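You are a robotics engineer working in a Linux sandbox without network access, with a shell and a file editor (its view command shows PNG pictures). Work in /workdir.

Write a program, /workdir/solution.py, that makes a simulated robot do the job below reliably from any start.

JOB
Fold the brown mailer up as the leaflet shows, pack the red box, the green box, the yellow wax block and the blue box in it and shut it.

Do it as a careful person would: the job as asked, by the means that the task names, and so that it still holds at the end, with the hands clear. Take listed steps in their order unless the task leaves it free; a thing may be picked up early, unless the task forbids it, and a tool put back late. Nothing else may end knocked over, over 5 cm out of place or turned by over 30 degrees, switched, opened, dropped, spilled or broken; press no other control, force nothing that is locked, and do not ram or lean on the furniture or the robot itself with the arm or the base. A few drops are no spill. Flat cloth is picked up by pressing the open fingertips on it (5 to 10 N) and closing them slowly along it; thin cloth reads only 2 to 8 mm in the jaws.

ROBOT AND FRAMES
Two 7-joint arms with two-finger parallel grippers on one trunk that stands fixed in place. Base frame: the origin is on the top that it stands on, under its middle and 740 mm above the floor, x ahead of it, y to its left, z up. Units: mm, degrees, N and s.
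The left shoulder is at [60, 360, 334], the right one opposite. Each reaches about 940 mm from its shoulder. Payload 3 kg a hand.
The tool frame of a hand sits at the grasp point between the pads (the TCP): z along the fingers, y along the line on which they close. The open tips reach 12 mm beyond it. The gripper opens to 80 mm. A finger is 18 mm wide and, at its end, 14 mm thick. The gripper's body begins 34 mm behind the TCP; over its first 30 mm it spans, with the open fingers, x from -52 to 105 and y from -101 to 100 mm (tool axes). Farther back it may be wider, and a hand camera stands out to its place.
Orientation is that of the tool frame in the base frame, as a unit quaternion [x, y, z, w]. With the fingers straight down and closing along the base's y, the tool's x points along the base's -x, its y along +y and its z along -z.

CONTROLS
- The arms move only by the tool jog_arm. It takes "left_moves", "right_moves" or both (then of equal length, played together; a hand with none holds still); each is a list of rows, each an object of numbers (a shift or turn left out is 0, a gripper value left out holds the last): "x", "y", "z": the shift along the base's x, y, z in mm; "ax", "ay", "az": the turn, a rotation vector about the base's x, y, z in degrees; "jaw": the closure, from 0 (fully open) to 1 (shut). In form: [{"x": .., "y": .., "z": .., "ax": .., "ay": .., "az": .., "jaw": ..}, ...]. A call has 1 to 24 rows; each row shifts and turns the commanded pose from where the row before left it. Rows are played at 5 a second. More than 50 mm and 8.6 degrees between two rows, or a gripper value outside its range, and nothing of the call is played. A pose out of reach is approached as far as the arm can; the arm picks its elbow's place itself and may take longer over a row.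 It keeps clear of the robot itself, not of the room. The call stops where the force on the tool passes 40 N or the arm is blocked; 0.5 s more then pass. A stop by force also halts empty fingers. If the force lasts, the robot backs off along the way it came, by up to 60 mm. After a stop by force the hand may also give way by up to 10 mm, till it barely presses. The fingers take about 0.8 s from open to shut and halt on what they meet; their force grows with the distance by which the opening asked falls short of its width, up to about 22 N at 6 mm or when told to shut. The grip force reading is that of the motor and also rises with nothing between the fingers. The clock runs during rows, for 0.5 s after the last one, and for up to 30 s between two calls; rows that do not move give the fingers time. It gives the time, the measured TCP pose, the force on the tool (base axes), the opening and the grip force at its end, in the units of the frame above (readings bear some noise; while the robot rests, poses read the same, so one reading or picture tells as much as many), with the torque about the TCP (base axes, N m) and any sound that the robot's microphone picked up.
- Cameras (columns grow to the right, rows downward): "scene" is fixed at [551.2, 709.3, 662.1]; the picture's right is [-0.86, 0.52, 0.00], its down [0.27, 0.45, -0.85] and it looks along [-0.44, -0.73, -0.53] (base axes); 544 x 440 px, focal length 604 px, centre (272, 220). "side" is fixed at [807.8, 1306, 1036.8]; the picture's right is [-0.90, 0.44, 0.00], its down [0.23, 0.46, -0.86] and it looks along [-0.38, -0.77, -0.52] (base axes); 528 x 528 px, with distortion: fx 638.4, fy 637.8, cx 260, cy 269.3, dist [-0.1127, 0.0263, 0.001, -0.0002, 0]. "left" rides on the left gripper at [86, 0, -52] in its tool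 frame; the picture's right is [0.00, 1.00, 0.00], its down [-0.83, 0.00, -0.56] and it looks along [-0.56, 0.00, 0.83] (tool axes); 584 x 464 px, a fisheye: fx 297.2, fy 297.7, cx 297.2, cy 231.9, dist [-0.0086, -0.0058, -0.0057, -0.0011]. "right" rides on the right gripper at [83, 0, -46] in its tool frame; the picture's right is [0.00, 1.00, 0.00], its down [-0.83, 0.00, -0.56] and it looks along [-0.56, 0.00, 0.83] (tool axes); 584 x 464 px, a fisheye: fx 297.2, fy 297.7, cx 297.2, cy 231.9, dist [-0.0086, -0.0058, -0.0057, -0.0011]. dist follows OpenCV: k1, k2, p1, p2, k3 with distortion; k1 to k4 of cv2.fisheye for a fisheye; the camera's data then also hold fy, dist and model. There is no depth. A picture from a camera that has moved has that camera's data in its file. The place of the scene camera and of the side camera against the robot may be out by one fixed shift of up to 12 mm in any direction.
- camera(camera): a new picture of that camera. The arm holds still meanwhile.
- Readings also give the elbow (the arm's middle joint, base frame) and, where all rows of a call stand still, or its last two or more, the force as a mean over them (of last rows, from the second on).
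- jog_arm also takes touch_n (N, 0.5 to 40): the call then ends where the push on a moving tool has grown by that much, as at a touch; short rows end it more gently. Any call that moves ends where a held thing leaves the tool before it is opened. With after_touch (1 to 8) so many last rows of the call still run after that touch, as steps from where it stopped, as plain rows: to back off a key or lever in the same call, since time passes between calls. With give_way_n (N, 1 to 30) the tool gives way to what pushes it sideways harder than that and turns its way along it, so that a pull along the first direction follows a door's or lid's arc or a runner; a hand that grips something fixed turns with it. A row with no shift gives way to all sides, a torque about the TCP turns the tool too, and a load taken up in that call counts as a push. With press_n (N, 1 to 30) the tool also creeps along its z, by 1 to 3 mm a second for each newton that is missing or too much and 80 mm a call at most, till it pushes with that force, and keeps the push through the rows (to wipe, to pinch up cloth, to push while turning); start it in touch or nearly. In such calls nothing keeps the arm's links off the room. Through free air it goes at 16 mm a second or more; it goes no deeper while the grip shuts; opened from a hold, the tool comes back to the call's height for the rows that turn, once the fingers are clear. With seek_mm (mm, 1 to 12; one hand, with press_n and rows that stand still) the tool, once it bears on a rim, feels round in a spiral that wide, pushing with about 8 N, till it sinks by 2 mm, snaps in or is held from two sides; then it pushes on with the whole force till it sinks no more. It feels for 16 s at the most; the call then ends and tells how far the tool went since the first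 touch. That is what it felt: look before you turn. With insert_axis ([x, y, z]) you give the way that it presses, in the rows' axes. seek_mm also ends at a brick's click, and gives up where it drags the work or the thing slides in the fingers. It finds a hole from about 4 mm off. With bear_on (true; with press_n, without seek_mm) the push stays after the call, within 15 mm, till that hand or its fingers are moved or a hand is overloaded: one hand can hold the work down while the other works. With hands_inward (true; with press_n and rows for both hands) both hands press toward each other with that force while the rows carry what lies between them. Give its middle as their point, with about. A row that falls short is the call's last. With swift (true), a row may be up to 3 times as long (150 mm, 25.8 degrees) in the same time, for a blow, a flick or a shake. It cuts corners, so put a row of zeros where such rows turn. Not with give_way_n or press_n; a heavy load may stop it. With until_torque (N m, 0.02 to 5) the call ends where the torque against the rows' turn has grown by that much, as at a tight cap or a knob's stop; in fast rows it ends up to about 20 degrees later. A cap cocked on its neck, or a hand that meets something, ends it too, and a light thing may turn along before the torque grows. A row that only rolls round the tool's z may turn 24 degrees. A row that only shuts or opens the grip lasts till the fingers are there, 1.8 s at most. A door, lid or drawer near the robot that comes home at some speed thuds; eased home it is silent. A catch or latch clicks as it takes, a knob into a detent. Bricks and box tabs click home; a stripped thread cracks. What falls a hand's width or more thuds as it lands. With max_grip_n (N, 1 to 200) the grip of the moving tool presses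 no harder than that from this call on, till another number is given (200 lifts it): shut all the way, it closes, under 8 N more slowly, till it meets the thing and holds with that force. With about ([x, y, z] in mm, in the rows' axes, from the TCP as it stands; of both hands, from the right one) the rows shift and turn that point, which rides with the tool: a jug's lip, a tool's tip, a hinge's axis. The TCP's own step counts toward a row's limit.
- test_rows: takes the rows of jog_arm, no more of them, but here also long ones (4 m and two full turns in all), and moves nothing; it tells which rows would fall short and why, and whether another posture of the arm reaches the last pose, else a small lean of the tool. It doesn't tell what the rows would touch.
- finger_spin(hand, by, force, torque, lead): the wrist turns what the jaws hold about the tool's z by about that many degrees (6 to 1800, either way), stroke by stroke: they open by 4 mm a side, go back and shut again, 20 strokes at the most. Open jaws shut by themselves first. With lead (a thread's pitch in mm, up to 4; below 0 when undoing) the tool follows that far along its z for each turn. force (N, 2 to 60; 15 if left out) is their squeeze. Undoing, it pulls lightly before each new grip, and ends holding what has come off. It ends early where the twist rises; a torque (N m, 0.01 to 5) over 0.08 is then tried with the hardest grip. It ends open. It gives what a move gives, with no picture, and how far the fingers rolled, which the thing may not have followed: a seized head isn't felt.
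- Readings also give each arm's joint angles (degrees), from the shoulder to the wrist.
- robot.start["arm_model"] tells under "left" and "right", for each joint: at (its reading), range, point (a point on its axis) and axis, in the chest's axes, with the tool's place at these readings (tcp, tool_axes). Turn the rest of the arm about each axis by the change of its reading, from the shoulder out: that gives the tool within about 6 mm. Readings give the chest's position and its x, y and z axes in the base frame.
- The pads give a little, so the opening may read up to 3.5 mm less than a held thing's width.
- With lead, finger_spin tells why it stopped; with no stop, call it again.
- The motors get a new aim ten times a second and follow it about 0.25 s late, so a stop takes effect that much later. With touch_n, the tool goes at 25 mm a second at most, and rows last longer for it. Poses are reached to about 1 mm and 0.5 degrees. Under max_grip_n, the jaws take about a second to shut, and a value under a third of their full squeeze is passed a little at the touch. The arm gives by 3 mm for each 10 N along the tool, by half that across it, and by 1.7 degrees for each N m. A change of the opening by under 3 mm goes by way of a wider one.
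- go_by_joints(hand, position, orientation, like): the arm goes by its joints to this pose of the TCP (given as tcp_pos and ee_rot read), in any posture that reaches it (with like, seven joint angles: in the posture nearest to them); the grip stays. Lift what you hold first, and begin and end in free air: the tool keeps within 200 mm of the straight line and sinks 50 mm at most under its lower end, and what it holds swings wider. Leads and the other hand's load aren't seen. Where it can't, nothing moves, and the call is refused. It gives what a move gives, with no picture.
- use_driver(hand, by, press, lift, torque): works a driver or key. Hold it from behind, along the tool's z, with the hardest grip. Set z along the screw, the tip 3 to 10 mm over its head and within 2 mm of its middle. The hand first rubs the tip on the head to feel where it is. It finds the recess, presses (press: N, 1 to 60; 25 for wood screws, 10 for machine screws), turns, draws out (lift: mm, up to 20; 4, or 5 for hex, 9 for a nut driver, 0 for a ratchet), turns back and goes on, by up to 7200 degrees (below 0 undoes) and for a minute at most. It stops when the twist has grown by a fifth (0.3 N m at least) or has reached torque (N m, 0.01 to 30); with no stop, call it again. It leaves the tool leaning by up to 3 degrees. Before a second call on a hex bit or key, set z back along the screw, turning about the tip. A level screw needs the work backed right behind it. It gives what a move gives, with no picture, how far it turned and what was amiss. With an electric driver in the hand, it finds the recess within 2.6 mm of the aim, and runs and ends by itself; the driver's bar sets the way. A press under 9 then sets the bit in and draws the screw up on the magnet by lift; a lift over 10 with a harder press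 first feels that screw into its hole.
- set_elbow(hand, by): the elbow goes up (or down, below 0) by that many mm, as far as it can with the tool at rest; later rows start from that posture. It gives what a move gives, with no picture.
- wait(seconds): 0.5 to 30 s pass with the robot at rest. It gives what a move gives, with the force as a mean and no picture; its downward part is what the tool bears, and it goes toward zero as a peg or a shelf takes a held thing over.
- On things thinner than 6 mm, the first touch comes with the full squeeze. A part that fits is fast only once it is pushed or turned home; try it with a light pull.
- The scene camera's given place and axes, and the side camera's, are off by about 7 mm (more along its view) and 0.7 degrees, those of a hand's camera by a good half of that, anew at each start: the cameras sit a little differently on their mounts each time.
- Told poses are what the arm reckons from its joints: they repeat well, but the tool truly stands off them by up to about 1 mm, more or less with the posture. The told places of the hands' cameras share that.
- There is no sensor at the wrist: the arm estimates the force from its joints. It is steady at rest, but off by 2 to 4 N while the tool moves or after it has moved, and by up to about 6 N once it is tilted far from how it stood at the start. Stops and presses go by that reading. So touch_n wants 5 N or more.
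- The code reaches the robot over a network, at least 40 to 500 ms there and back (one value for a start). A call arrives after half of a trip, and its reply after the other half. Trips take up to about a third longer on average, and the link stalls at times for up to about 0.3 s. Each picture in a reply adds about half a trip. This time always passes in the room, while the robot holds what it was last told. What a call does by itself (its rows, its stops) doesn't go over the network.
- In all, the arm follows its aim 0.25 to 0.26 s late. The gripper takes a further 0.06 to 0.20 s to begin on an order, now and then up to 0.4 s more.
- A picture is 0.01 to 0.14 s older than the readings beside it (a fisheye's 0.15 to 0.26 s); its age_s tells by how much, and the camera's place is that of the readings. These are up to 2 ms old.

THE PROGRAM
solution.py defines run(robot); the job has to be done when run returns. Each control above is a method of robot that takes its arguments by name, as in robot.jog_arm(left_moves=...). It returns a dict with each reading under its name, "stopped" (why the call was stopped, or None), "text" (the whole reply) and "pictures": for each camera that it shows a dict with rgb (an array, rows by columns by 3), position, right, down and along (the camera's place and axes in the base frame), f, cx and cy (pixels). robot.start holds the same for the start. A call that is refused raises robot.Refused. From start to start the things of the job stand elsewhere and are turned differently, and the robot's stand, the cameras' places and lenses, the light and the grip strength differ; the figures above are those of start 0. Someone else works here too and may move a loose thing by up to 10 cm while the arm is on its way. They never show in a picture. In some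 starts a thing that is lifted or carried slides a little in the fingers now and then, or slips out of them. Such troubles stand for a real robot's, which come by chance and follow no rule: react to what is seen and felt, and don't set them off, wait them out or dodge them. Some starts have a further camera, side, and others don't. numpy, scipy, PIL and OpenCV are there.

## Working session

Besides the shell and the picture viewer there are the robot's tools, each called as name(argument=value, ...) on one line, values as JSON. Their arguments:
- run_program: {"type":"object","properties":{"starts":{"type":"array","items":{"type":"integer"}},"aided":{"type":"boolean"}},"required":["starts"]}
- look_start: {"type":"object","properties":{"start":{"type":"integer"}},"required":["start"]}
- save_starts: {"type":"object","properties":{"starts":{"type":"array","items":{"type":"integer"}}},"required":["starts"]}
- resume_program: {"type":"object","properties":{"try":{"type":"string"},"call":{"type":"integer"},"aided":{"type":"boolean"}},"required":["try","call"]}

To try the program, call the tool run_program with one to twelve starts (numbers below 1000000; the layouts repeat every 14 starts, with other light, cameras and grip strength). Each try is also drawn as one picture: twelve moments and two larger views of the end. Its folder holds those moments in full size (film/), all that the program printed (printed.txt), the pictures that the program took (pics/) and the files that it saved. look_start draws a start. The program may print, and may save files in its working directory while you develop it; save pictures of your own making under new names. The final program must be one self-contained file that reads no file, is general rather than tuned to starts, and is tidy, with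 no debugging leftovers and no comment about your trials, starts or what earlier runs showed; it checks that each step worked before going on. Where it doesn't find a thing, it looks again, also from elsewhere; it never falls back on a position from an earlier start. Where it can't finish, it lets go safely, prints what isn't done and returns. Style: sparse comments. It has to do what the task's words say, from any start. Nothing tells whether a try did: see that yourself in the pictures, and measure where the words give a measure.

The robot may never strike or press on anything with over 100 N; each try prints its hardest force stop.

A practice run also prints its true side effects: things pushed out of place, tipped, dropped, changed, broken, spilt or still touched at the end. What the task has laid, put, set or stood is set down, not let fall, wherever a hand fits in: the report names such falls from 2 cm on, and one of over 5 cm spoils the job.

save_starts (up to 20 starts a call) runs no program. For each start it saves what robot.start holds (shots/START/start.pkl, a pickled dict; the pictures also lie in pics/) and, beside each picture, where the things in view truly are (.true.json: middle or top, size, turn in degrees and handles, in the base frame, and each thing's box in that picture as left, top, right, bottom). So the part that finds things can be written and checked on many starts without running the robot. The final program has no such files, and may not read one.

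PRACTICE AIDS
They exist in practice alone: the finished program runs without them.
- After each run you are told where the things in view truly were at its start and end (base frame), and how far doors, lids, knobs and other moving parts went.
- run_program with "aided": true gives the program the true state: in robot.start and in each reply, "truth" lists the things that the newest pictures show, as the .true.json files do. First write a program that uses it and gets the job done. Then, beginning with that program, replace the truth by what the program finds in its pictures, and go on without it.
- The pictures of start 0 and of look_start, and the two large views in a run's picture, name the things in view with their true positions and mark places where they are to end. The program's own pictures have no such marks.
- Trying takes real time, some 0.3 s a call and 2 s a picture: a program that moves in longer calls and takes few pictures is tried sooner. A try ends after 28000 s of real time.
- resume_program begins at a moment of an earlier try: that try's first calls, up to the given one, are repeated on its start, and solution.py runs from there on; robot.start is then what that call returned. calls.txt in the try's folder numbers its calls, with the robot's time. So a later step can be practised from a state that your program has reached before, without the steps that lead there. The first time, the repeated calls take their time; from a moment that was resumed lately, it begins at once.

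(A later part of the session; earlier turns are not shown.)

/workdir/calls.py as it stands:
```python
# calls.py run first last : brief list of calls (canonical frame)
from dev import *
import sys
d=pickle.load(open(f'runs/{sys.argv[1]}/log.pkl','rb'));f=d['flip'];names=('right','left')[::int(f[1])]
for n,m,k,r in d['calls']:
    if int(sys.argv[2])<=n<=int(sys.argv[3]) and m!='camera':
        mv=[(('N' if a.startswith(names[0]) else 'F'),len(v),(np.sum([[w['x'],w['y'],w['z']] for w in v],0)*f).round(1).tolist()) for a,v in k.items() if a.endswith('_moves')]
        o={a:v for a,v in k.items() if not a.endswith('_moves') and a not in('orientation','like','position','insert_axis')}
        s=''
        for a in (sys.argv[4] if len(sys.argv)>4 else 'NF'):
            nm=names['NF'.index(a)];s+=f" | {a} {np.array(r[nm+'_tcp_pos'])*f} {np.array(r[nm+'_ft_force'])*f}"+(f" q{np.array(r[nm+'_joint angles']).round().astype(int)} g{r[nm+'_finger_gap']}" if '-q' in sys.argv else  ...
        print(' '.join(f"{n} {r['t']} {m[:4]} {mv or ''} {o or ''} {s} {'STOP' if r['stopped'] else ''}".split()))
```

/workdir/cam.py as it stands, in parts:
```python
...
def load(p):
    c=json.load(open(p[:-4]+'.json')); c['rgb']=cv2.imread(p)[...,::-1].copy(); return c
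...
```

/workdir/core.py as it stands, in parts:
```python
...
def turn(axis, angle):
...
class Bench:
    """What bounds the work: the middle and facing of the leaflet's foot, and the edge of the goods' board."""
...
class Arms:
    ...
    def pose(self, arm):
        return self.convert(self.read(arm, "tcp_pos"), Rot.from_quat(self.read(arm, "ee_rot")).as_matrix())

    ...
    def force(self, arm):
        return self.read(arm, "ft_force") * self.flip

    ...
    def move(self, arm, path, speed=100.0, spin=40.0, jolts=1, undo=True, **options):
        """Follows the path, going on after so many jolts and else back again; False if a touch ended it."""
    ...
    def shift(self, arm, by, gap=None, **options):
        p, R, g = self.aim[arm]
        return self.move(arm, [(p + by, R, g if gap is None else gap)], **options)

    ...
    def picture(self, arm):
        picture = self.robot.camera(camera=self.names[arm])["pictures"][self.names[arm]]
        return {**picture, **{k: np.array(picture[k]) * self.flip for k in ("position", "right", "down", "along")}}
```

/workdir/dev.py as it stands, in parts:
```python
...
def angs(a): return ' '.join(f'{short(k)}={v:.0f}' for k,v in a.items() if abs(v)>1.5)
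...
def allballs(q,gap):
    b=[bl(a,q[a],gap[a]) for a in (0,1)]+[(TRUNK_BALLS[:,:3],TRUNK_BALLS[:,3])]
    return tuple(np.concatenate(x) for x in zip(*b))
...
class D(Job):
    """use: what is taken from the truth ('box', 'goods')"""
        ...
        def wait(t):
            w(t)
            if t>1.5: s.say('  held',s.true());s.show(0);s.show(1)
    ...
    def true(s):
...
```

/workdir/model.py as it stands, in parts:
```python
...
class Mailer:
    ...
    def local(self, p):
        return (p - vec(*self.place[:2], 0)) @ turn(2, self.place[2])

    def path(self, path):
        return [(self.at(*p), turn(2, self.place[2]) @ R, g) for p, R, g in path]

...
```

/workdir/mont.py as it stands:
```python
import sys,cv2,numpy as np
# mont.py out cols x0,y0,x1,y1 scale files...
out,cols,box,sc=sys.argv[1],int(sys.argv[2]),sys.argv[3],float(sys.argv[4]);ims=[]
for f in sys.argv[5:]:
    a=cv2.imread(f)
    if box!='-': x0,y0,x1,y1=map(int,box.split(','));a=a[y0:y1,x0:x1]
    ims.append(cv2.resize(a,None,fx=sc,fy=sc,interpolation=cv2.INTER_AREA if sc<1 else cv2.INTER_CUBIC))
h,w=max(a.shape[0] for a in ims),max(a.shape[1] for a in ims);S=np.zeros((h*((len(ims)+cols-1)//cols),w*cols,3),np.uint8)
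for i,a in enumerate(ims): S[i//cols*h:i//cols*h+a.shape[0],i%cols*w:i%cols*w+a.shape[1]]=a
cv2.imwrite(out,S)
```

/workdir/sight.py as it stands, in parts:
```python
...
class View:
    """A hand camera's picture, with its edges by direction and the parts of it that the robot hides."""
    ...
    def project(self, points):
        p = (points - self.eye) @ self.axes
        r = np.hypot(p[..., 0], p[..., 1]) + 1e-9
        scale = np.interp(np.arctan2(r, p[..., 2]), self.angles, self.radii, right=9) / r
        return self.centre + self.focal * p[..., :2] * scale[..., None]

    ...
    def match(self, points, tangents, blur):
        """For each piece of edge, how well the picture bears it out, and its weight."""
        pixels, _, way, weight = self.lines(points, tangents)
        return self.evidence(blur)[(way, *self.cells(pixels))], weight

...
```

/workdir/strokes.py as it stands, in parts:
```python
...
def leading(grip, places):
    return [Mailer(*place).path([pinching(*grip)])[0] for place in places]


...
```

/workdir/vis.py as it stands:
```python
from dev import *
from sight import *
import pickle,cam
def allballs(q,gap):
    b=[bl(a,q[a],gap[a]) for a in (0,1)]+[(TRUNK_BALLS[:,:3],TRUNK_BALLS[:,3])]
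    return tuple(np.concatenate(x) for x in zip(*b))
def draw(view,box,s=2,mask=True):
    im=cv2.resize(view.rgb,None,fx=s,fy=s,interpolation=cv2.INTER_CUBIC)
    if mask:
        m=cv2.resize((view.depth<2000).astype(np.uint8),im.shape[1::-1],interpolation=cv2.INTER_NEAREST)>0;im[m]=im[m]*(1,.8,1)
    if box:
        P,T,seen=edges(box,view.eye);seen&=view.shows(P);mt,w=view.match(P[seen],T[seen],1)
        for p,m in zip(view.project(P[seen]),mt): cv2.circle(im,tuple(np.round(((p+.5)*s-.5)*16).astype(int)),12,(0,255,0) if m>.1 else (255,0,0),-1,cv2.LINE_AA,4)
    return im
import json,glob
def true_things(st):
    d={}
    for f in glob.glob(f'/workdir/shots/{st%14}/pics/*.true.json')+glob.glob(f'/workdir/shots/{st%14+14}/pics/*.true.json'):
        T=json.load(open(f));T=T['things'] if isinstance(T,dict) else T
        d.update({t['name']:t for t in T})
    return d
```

View /workdir/v/a.png

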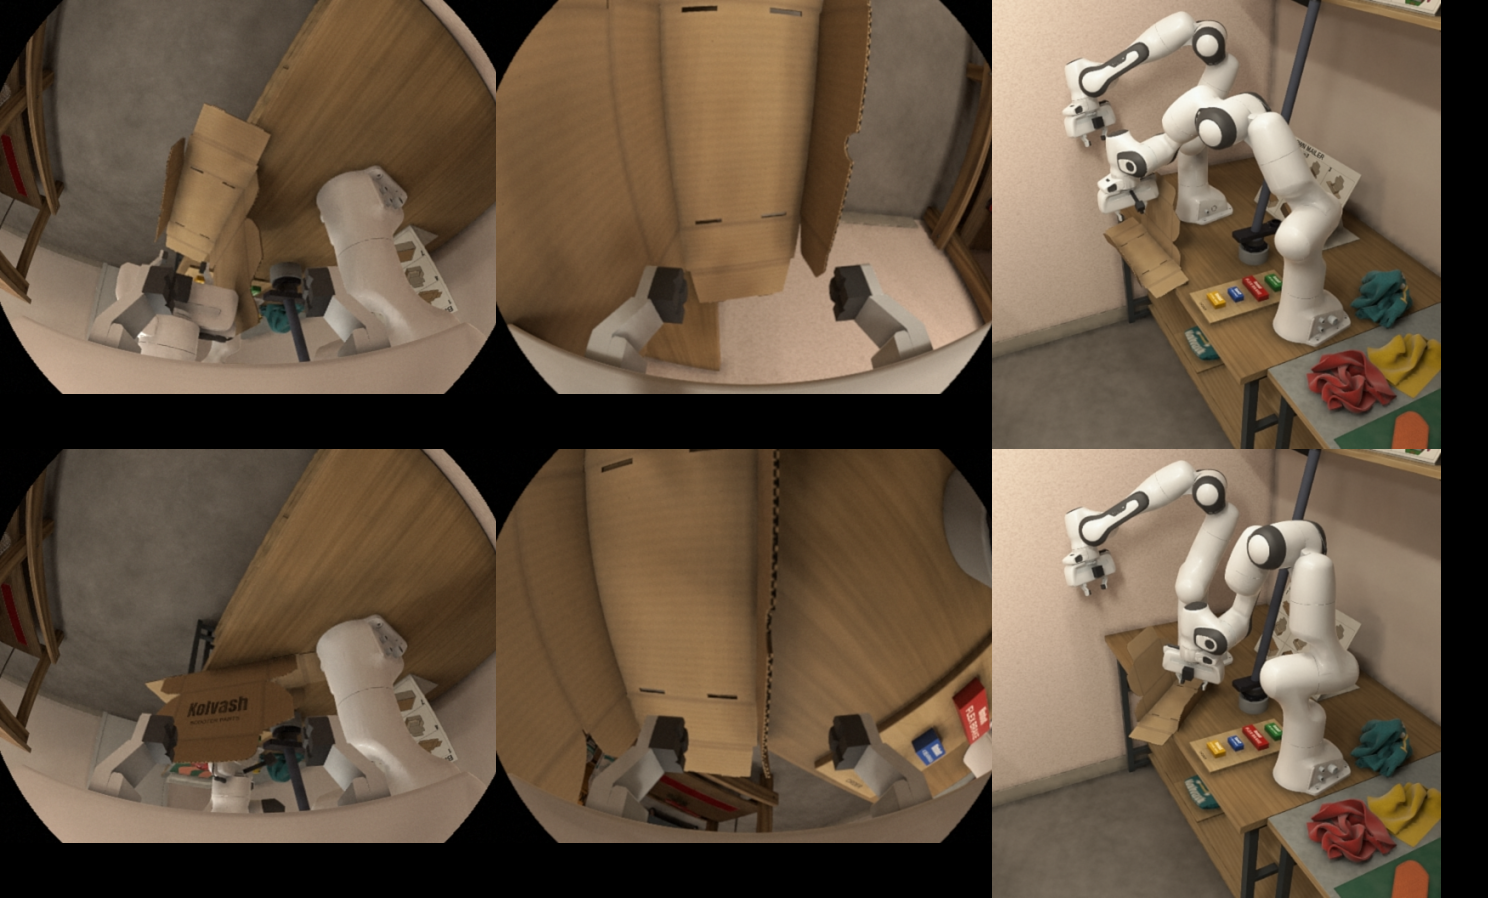

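```bash
cd /workdir && cat > lg.py <<'E'
from dev import *
from vis import draw
class Log:
    def __init__(s,run):
        s.run=run;s.d=pickle.load(open(f'/workdir/runs/{run}/log.pkl','rb'));s.log=s.d['log'];s.mounts=s.d['mounts'];s.flip=s.d['flip'];s.cache={}
        s.boxes=[e for e in s.log if e['kind']=='box'];s.goods=[e for e in s.log if e['kind']=='good'];s.env()
    def env(s): Bench.leaflet,Bench.board,Bench.edge=s.d['bench']
    def view(s,i):
        if i not in s.cache:
            if len(s.cache)>12: s.cache.clear()
            p=s.d['pics'][i];s.cache[i]=View({**p['pic'],'rgb':cv2.imdecode(p['png'],1)},s.mounts[p['arm']],allballs(p['q'],p['gap']))
        return s.cache[i]
    def views(s,e): return [s.view(i) for i in e['views']]
    def at(s,n): return [e for e in s.boxes if e['n']==n][0]
def out(name,ims,cols=2):
    h,w=max(a.shape[0] for a in ims),max(a.shape[1] for a in ims);S=np.zeros((h*((len(ims)+cols-1)//cols),w*cols,3),np.uint8)
    for i,a in enumerate(ims): S[i//cols*h:i//cols*h+a.shape[0],i%cols*w:i%cols*w+a.shape[1]]=a
    cv2.imwrite(f'/workdir/v/{name}.png',S[...,::-1])
E
cat > t.py <<'E'
from lg import *
ims=[]
for run in ('062_start0','062_start11'):
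    L=Log(run)
    for i in range(8):
        v=L.view(i);xs=np.arange(270,360,1.);ys=np.arange(-450,300,6.)
        P=np.stack(np.meshgrid(xs,ys,[0],indexing='ij'),-1)[:,:,0]
        m,w=v.match(P,vec(0,1,0),1);sc=(m*w).sum(1)
        pk=[k for k in range(1,len(xs)-1) if sc[k]>=sc[k-1] and sc[k]>sc[k+1] and sc[k]>5]
        print(run,i,v.eye.round(),[(xs[k],round(sc[k])) for k in pk])
        if i in(0,1,4):
            G=np.stack(np.meshgrid(np.arange(270,360,.5),np.arange(-450,300,1.),[0],indexing='ij'),-1)[:,:,0];p=v.project(G).astype(np.float32)
            ims.append(cv2.remap(v.rgb,p[...,0],p[...,1],cv2.INTER_CUBIC))
out('a',[ims[k] for k in (0,3,1,4,2,5)],2)
E
python3 t.py | sed 's/np.float64//g'
```

```text
062_start0 0 [ 431. -193.  461.] [((312.0), 11), ((322.0), 24)]
062_start0 1 [420. 193. 451.] [((309.0), 19), ((316.0), 17), ((335.0), 7)]
062_start0 2 [ 311. -133.  281.] [((271.0), 12), ((304.0), 56)]
062_start0 3 [244. -10. 281.] [((271.0), 9), ((303.0), 38)]
062_start0 4 [ 60. -86. 301.] [((275.0), 9), ((305.0), 45)]
062_start0 5 [ 301. -127.  270.] [((303.0), 58)]
062_start0 6 [166.  -0. 271.] [((272.0), 11), ((303.0), 40)]
062_start0 7 [ 69. -94. 291.] [((271.0), 7), ((303.0), 46)]
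062_start11 0 [ 425. -191.  449.] [((311.0), 17), ((319.0), 12)]
062_start11 1 [428. 190. 458.] [((310.0), 8), ((319.0), 15), ((338.0), 6)]
062_start11 2 [ 305. -131.  269.] [((304.0), 32)]
062_start11 3 [239. -14. 269.] [((304.0), 19)]
062_start11 4 [ 67. -88. 288.] [((306.0), 28)]
062_start11 5 [ 308. -130.  277.] [((303.0), 34)]
062_start11 6 [170.   8. 278.] [((303.0), 15)]
062_start11 7 [ 61. -90. 298.] [((303.0), 26)]
```

View /workdir/v/a.png

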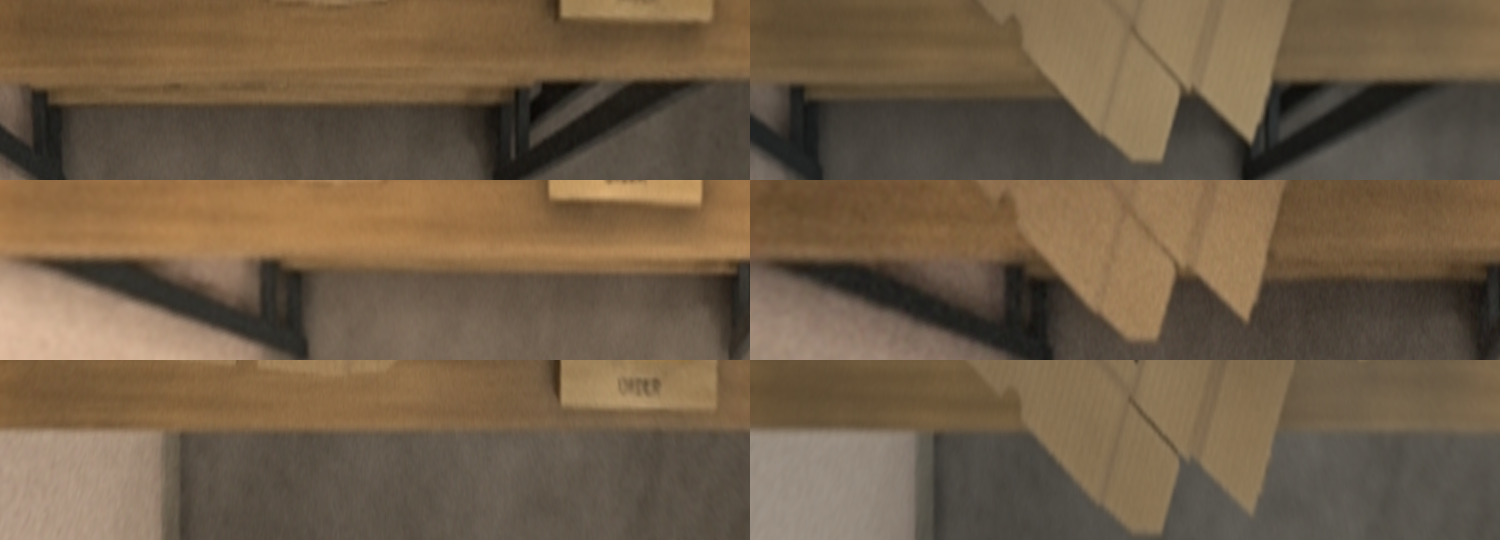

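```bash
cd /workdir && sed -n 131,137p runs/062_start0/calls.txt | cut -c1-150; cp solution.py s_dev.py; cat > solution.py <<'E'
import sys;sys.path.insert(0,'/workdir')
from dev import *
def run(robot):
    j=D(robot);A=j.arms
    def t(tag):
        m=j.true();print(tag,m.place,m.tilt,A.robot.things['brown mailer']['centre'],angs(m.angles),A.pose(1)[0],A.force(1),A.gap(1))
    t('held')
    A.shift(FAR,0*UP,60,max_grip_n=200);t('open')
    A.wait(1);t('wait')
    A.shift(FAR,100*UP,speed=150);t('lifted')
E
```

```text
131 254.0 s jog_arm
132 259.4 s jog_arm
133 260.6 s jog_arm
134 262.4 s jog_arm
135 263.7 s jog_arm
136 264.8 s wait
137 264.9 s camera
```

resume_program(try="062_start0", call=133, aided=true)

```text
start 0: the program ran to its end; ended at 266 s after 7 calls; force stops 0; side effects: none; picture: runs/063_start0/film.png
truly, at the start (base frame, mm): brown mailer middle [142.0, -195.0, 2.0], turned 87.0 degrees; red box middle [97.0, 179.0, 22.0], turned 89.0 degrees; brown mailer inside top [138.0, -195.0, 3.0], turned 87.0 degrees; green box middle [29.0, 179.0, 22.0], turned 89.0 degrees; yellow wax block middle [229.0, 177.0, 21.0], turned 89.0 degrees; blue box middle [164.0, 178.0, 21.0], turned 89.0 degrees
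truly, at the end (base frame, mm): brown mailer middle [294.0, -187.0, 2.0], turned 95.0 degrees; red box middle [97.0, 179.0, 22.0], turned 89.0 degrees; brown mailer inside top [290.0, -187.0, 3.0], turned 95.0 degrees; green box middle [29.0, 179.0, 22.0], turned 89.0 degrees; yellow wax block middle [229.0, 177.0, 21.0], turned 89.0 degrees; blue box middle [164.0, 178.0, 21.0], turned 89.0 degrees; brown mailer front wall middle [360.0, -181.0, 33.0], turned to 85.8 degrees (shut 90.0, open 0.0); brown mailer left front ear middle [376.0, -308.0, 31.0], turned to -9.3 degrees (shut 90.0, open 0.0); brown mailer lid middle [188.0, -197.0, 120.0], turned to 0.2 degrees (shut 90.0, open 0.0); brown mailer back wall middle [220.0, -194.0, 31.0], turned to 70.1 degrees (shut 90.0, open 0.0); brown mailer left lid wing middle [199.0, -312.0, 121.0], turned to 1.4 degrees (shut 90.0, open 0.0); brown mailer left outer wall middle [306.0, -322.0, 2.0], turned to 0.0 degrees (shut 90.0, open 0.0); brown mailer right front ear middle [353.0, -53.0, 31.0], turned to -9.7 degrees (shut 90.0, open 0.0); brown mailer left back ear middle [231.0, -322.0, 30.0], turned to -0.9 degrees (shut 90.0, open 0.0); brown mailer tuck flap middle [152.0, -200.0, 202.0], turned to -14.0 degrees (shut 90.0, open 0.0); brown mailer left wall top middle [309.0, -356.0, 2.0], turned to -0.0 degrees (shut 90.0, open 0.0)
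truly, parts that move: brown mailer left front ear turns from 90 (shut) to 0 (open) degrees: -0 at the start, -22 to 0.2 on the way, -9.3 at the end; brown mailer left inner wall turns from 90 (shut) to 0 (open) degrees: 0 at the start, 0 to 0 on the way, 0 at the end; brown mailer left wall top turns from 90 (shut) to 0 (open) degrees: 0 at the start, 0 to 0 on the way, -0 at the end; brown mailer left outer wall turns from 90 (shut) to 0 (open) degrees: 0 at the start, 0 to 1.1 on the way, 0 at the end; brown mailer front wall turns from 90 (shut) to 0 (open) degrees: 0 at the start, -0.1 to 144.5 on the way, 85.8 at the end; brown mailer right front ear turns from 90 (shut) to 0 (open) degrees: -0 at the start, -22.8 to -0 on the way, -9.7 at the end; brown mailer back wall turns from 90 (shut) to 0 (open) degrees: -0 at the start, -0.3 to 137 on the way, 70.1 at the end; brown mailer right outer wall turns from 90 (shut) to 0 (open) degrees: 0 at the start, 0 to 0.6 on the way, 0 at the end
held [ 281. -190.   94.] 1 [281.0, -190.0, 3.0] front=88 back=75 fe+=-10 fe-=-9 [ 349.1 -211.1   47.6] [ 0.1 -0.5  2.2] 2.6
open [ 255. -191.   94.] 1 [255.0, -191.0, 4.0] front=89 back=75 fe+=-10 fe-=-9 [ 349.3 -211.1   47.7] [ 0.1  0.5 -0.2] 60.4
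wait [ 255. -191.   94.] 1 [255.0, -191.0, 4.0] front=89 back=75 fe+=-10 fe-=-9 [ 349.3 -211.2   47.8] [0.2 0.7 0.3] 60.4
lifted [ 294. -187.   95.] 1 [294.0, -187.0, 2.0] front=86 back=70 tuck=-14 fe+=-10 fe-=-9 [ 348.2 -210.6  147.1] [-0.7  0.6  0.3] 60.4
```

```bash
cd /workdir/runs/063_start0 && ls pics film && python3 ../../mont.py /workdir/v/a.png 4 70,120,290,380 1.7 pics/*_side.png
```

```text
film:
00_0s.png
01_15s.png
02_48s.png
03_61s.png
04_89s.png
05_100s.png
06_121s.png
07_146s.png
08_174s.png
09_196s.png
10_245s.png
11_266s.png

pics:
161_side.json
161_side.png
163_side.json
163_side.png
165_side.json
165_side.png
167_side.json
167_side.png
```

View /workdir/v/a.png

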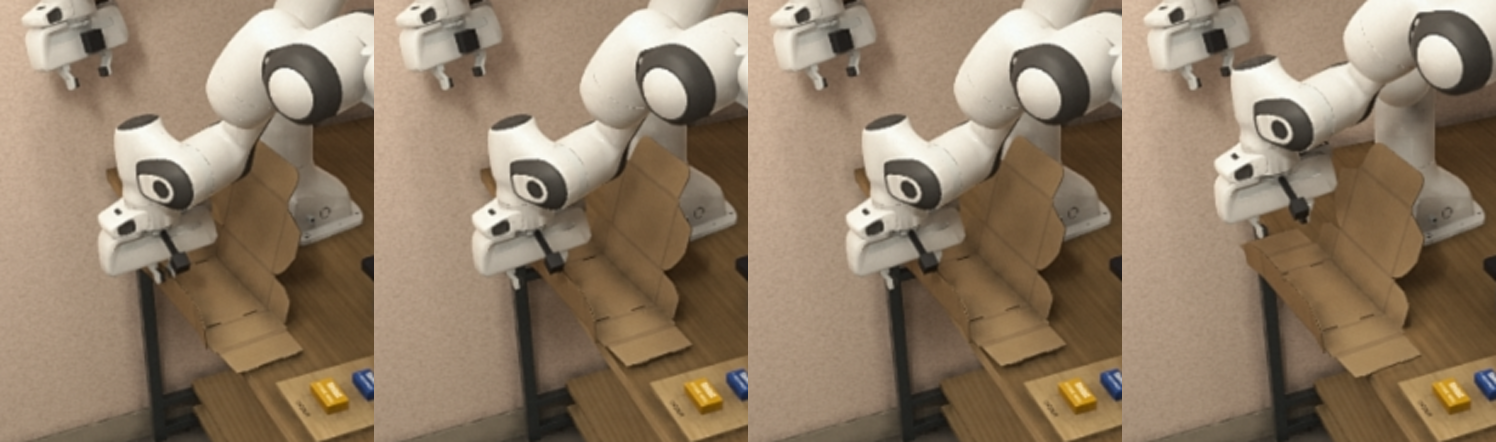

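```bash
cd /workdir && cat > solution.py <<'E'
import sys;sys.path.insert(0,'/workdir')
from dev import *
def run(robot):
    j=D(robot);A=j.arms
    def t(tag):
        m=j.true();A.picture(1);print(tag,m.place,m.tilt,A.robot.things['brown mailer']['centre'][2],[A.robot.things['brown mailer '+n]['centre'] for n in ('front wall','left front ear','right front ear','back wall')],angs(m.angles),A.pose(1)[0],A.force(1),A.gap(1))
    t('held')
    A.shift(FAR,0*UP,12,max_grip_n=200);t('open')
    A.shift(FAR,0*UP,40,max_grip_n=200);t('open')
    A.shift(FAR,8*UP,speed=150);t('lifted')
    A.shift(FAR,12*UP,speed=150);t('lifted')
    A.shift(FAR,20*UP,speed=150);t('lifted')
E
```

```text
(no output)
```

resume_program(try="062_start0", call=133, aided=true)

```text
start 0: the program ran to its end; ended at 267 s after 17 calls; force stops 0; side effects: none; picture: runs/064_start0/film.png
truly, at the start (base frame, mm): brown mailer middle [142.0, -195.0, 2.0], turned 87.0 degrees; red box middle [97.0, 179.0, 22.0], turned 89.0 degrees; brown mailer inside top [138.0, -195.0, 3.0], turned 87.0 degrees; green box middle [29.0, 179.0, 22.0], turned 89.0 degrees; yellow wax block middle [229.0, 177.0, 21.0], turned 89.0 degrees; blue box middle [164.0, 178.0, 21.0], turned 89.0 degrees
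truly, at the end (base frame, mm): brown mailer middle [280.0, -187.0, 26.0], turned 94.0 degrees; red box middle [97.0, 179.0, 22.0], turned 89.0 degrees; brown mailer inside top [276.0, -188.0, 27.0], turned 94.0 degrees; green box middle [29.0, 179.0, 22.0], turned 89.0 degrees; yellow wax block middle [229.0, 177.0, 21.0], turned 89.0 degrees; blue box middle [164.0, 178.0, 21.0], turned 89.0 degrees; brown mailer front wall middle [334.0, -186.0, 75.0], turned to 86.1 degrees (shut 90.0, open 0.0); brown mailer left front ear middle [347.0, -313.0, 71.0], turned to -9.3 degrees (shut 90.0, open 0.0); brown mailer left outer wall middle [289.0, -322.0, 22.0], turned to 0.8 degrees (shut 90.0, open 0.0); brown mailer back wall middle [205.0, -193.0, 36.0], turned to 81.2 degrees (shut 90.0, open 0.0); brown mailer right front ear middle [330.0, -57.0, 80.0], turned to -9.7 degrees (shut 90.0, open 0.0); brown mailer left wall top middle [291.0, -357.0, 21.0], turned to 0.0 degrees (shut 90.0, open 0.0); brown mailer left back ear middle [214.0, -321.0, 30.0], turned to -0.9 degrees (shut 90.0, open 0.0); brown mailer right outer wall middle [271.0, -53.0, 31.0], turned to 0.0 degrees (shut 90.0, open 0.0); brown mailer lid middle [164.0, -199.0, 120.0], turned to -0.0 degrees (shut 90.0, open 0.0); brown mailer left inner wall middle [293.0, -391.0, 20.0], turned to -0.0 degrees (shut 90.0, open 0.0)
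truly, parts that move: brown mailer front wall turns from 90 (shut) to 0 (open) degrees: 88.1 at the start, 86.1 to 89.4 on the way, 86.1 at the end; brown mailer left front ear turns from 90 (shut) to 0 (open) degrees: -9.3 at the start, -9.3 to -9.3 on the way, -9.3 at the end; brown mailer left outer wall turns from 90 (shut) to 0 (open) degrees: 0.8 at the start, 0.7 to 1.4 on the way, 0.8 at the end; brown mailer back wall turns from 90 (shut) to 0 (open) degrees: 74.7 at the start, 74.1 to 81.2 on the way, 81.2 at the end; brown mailer right front ear turns from 90 (shut) to 0 (open) degrees: -9.7 at the start, -9.7 to -9.7 on the way, -9.7 at the end; brown mailer left wall top turns from 90 (shut) to 0 (open) degrees: -0 at the start, -0 to -0 on the way, 0 at the end; brown mailer left back ear turns from 90 (shut) to 0 (open) degrees: -0.9 at the start, -0.9 to -0.9 on the way, -0.9 at the end; brown mailer right outer wall turns from 90 (shut) to 0 (open) degrees: 0 at the start, 0 to 0 on the way, 0 at the end
held [ 281. -190.   94.] 1 3.0 [[347.0, -185.0, 33.0], [361.0, -313.0, 30.0], [343.0, -57.0, 33.0], [210.0, -195.0, 35.0]] front=88 back=75 fe+=-10 fe-=-9 [ 349.1 -211.1   47.6] [ 0.1 -0.5  2.2] 2.6
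open [ 278. -190.   94.] 1 3.0 [[343.0, -186.0, 34.0], [357.0, -313.0, 31.0], [339.0, -58.0, 34.0], [206.0, -195.0, 33.0]] front=88 back=74 fe+=-10 fe-=-9 [ 349.1 -211.1   48.1] [ 0.2 -0.1  2.6] 11.6
open [ 265. -191.   94.] 1 3.0 [[329.0, -186.0, 35.0], [343.0, -314.0, 31.0], [324.0, -58.0, 36.0], [192.0, -196.0, 34.0]] front=89 back=74 fe+=-10 fe-=-9 [ 348.8 -210.9   47.8] [0.6 0.8 1.9] 40.4
lifted [ 265. -190.   94.] 3 8.0 [[329.0, -186.0, 42.0], [342.0, -314.0, 38.0], [325.0, -58.0, 44.0], [191.0, -196.0, 34.0]] front=86 back=74 fe+=-10 fe-=-9 [ 348.7 -211.1   55.1] [ 0.2 -0.9  1. ] 40.4
lifted [ 270. -189.   94.] 8 14.0 [[331.0, -186.0, 54.0], [344.0, -314.0, 50.0], [327.0, -58.0, 57.0], [195.0, -195.0, 34.0]] front=86 back=77 fe+=-10 fe-=-9 [ 348.7 -211.1   67.2] [-0.8 -0.3  1.2] 40.4
lifted [ 280. -187.   94.] 17 26.0 [[334.0, -186.0, 75.0], [347.0, -313.0, 71.0], [330.0, -57.0, 80.0], [205.0, -193.0, 36.0]] front=86 back=81 fe+=-10 fe-=-9 [ 348.7 -210.5   87.5] [-0.3  0.4  0.8] 40.4
```

```bash
cd /workdir/runs/064_start0 && python3 ../../mont.py /workdir/v/a.png 3 180,240,420,440 2 pics/*_left.png
```

```text
(no output)
```

View /workdir/v/a.png

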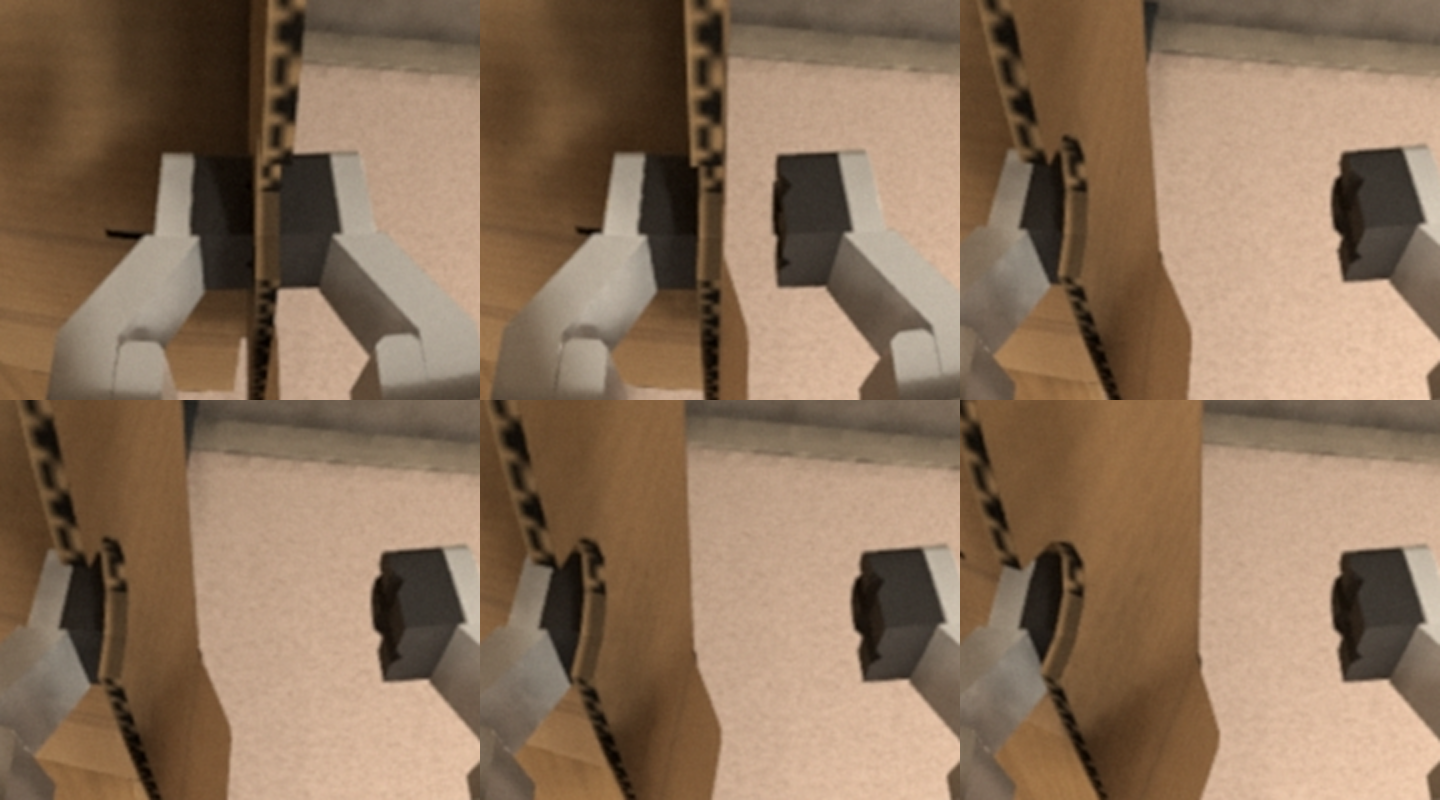

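```bash
cd /workdir; cat > solution.py <<'E'
import sys;sys.path.insert(0,'/workdir')
from dev import *
def run(robot):
    j=D(robot);A=j.arms;rng=np.random.default_rng(0)
    def off():
        j.box=j.true();return j.box.local(A.pose(1)[0])
    def stuck(): return abs(off()[1]+67)>6
    def free():
        p,R,g=A.aim[1]
        for tag,path in (('reclose',[(p,R,0)]*2+[(p,R,30)]),('down',[(p-4*UP,R,30),(p,R,30)]),('roll y',[(p,R@turn(1,a),30) for a in (4,-4,0)]),('peel x',[(p,R@turn(0,a),30) for a in (12,-12,0)]),('peel x2',[(p,R@turn(0,a),30) for a in (25,-25,0)])):
            A.move(FAR,path,speed=20)
            if not stuck(): return tag
        return 'never'
    A.shift(FAR,vec(-45,20,0));A.shift(FAR,0*UP,30,max_grip_n=200)
    print(stuck() and free())
    res=[]
    for k in range(48):
        u=(-25,-42,-25,-60)[k%4]+rng.uniform(-2,2);grip=('front',u,0)
        if A.aim[1][1][1,0]<0: grip=('front',u,180)
        p,R,_=leading(grip,[j.box.place])[0]
        goal=vec(240,-170,94)+rng.uniform(-1,1,3)*(12,15,0)+(0,0,10*(-1)**k)
        L=leading(grip,[goal])
        A.move(FAR,[(p,R,30),(p,R,0),(p,R,0),(p,R,0)]+L+L+[(*L[0][:2],30)]*2,speed=70,spin=35,jolts=2)
        if stuck(): print(k,round(u,1),off(),free())
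    print('done')
E
```

```text
(no output)
```

resume_program(try="062_start0", call=133, aided=true)

```text
start 0: the program ran to its end; ended at 500 s after 112 calls; force stops 0; side effects: mailer left dust is still touched; picture: runs/065_start0/film.png
truly, at the start (base frame, mm): brown mailer middle [142.0, -195.0, 2.0], turned 87.0 degrees; red box middle [97.0, 179.0, 22.0], turned 89.0 degrees; brown mailer inside top [138.0, -195.0, 3.0], turned 87.0 degrees; green box middle [29.0, 179.0, 22.0], turned 89.0 degrees; yellow wax block middle [229.0, 177.0, 21.0], turned 89.0 degrees; blue box middle [164.0, 178.0, 21.0], turned 89.0 degrees
truly, at the end (base frame, mm): brown mailer middle [244.0, -173.0, 2.0], turned 82.0 degrees; red box middle [97.0, 179.0, 22.0], turned 89.0 degrees; brown mailer inside top [240.0, -172.0, 3.0], turned 82.0 degrees; green box middle [29.0, 179.0, 22.0], turned 89.0 degrees; yellow wax block middle [229.0, 177.0, 21.0], turned 89.0 degrees; blue box middle [164.0, 178.0, 21.0], turned 89.0 degrees; brown mailer front wall middle [310.0, -182.0, 33.0], turned to 85.7 degrees (shut 90.0, open 0.0); brown mailer left front ear middle [297.0, -309.0, 31.0], turned to -9.2 degrees (shut 90.0, open 0.0); brown mailer left outer wall middle [226.0, -306.0, 2.0], turned to -0.0 degrees (shut 90.0, open 0.0); brown mailer left wall top middle [221.0, -341.0, 2.0], turned to 0.9 degrees (shut 90.0, open 0.0); brown mailer left back ear middle [160.0, -291.0, 32.0], turned to 1.4 degrees (shut 90.0, open 0.0); brown mailer back wall middle [177.0, -163.0, 33.0], turned to 83.2 degrees (shut 90.0, open 0.0); brown mailer left inner wall middle [216.0, -375.0, 2.0], turned to 0.4 degrees (shut 90.0, open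 0.0); brown mailer left lid wing middle [152.0, -276.0, 128.0], turned to 1.6 degrees (shut 90.0, open 0.0); brown mailer lid middle [167.0, -162.0, 126.0], turned to 0.8 degrees (shut 90.0, open 0.0); brown mailer right front ear middle [332.0, -55.0, 31.0], turned to -9.6 degrees (shut 90.0, open 0.0)
truly, parts that move: brown mailer front wall turns from 90 (shut) to 0 (open) degrees: 88.1 at the start, 75.4 to 92.2 on the way, 85.7 at the end; brown mailer left front ear turns from 90 (shut) to 0 (open) degrees: -9.3 at the start, -9.3 to -9.2 on the way, -9.2 at the end; brown mailer left outer wall turns from 90 (shut) to 0 (open) degrees: 0.8 at the start, 0 to 1.2 on the way, -0 at the end; brown mailer back wall turns from 90 (shut) to 0 (open) degrees: 74.7 at the start, 72.6 to 87.5 on the way, 83.2 at the end; brown mailer right front ear turns from 90 (shut) to 0 (open) degrees: -9.7 at the start, -9.7 to -9.6 on the way, -9.6 at the end; brown mailer left wall top turns from 90 (shut) to 0 (open) degrees: -0 at the start, -0 to 1 on the way, 0.9 at the end; brown mailer left back ear turns from 90 (shut) to 0 (open) degrees: -0.9 at the start, -0.9 to 2.3 on the way, 1.4 at the end; brown mailer right outer wall turns from 90 (shut) to 0 (open) degrees: 0 at the start, 0 to 0.2 on the way, 0.1 at the end
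peel x2
39 -58.2 [-35.9 -60.3  50.3] reclose
done
```

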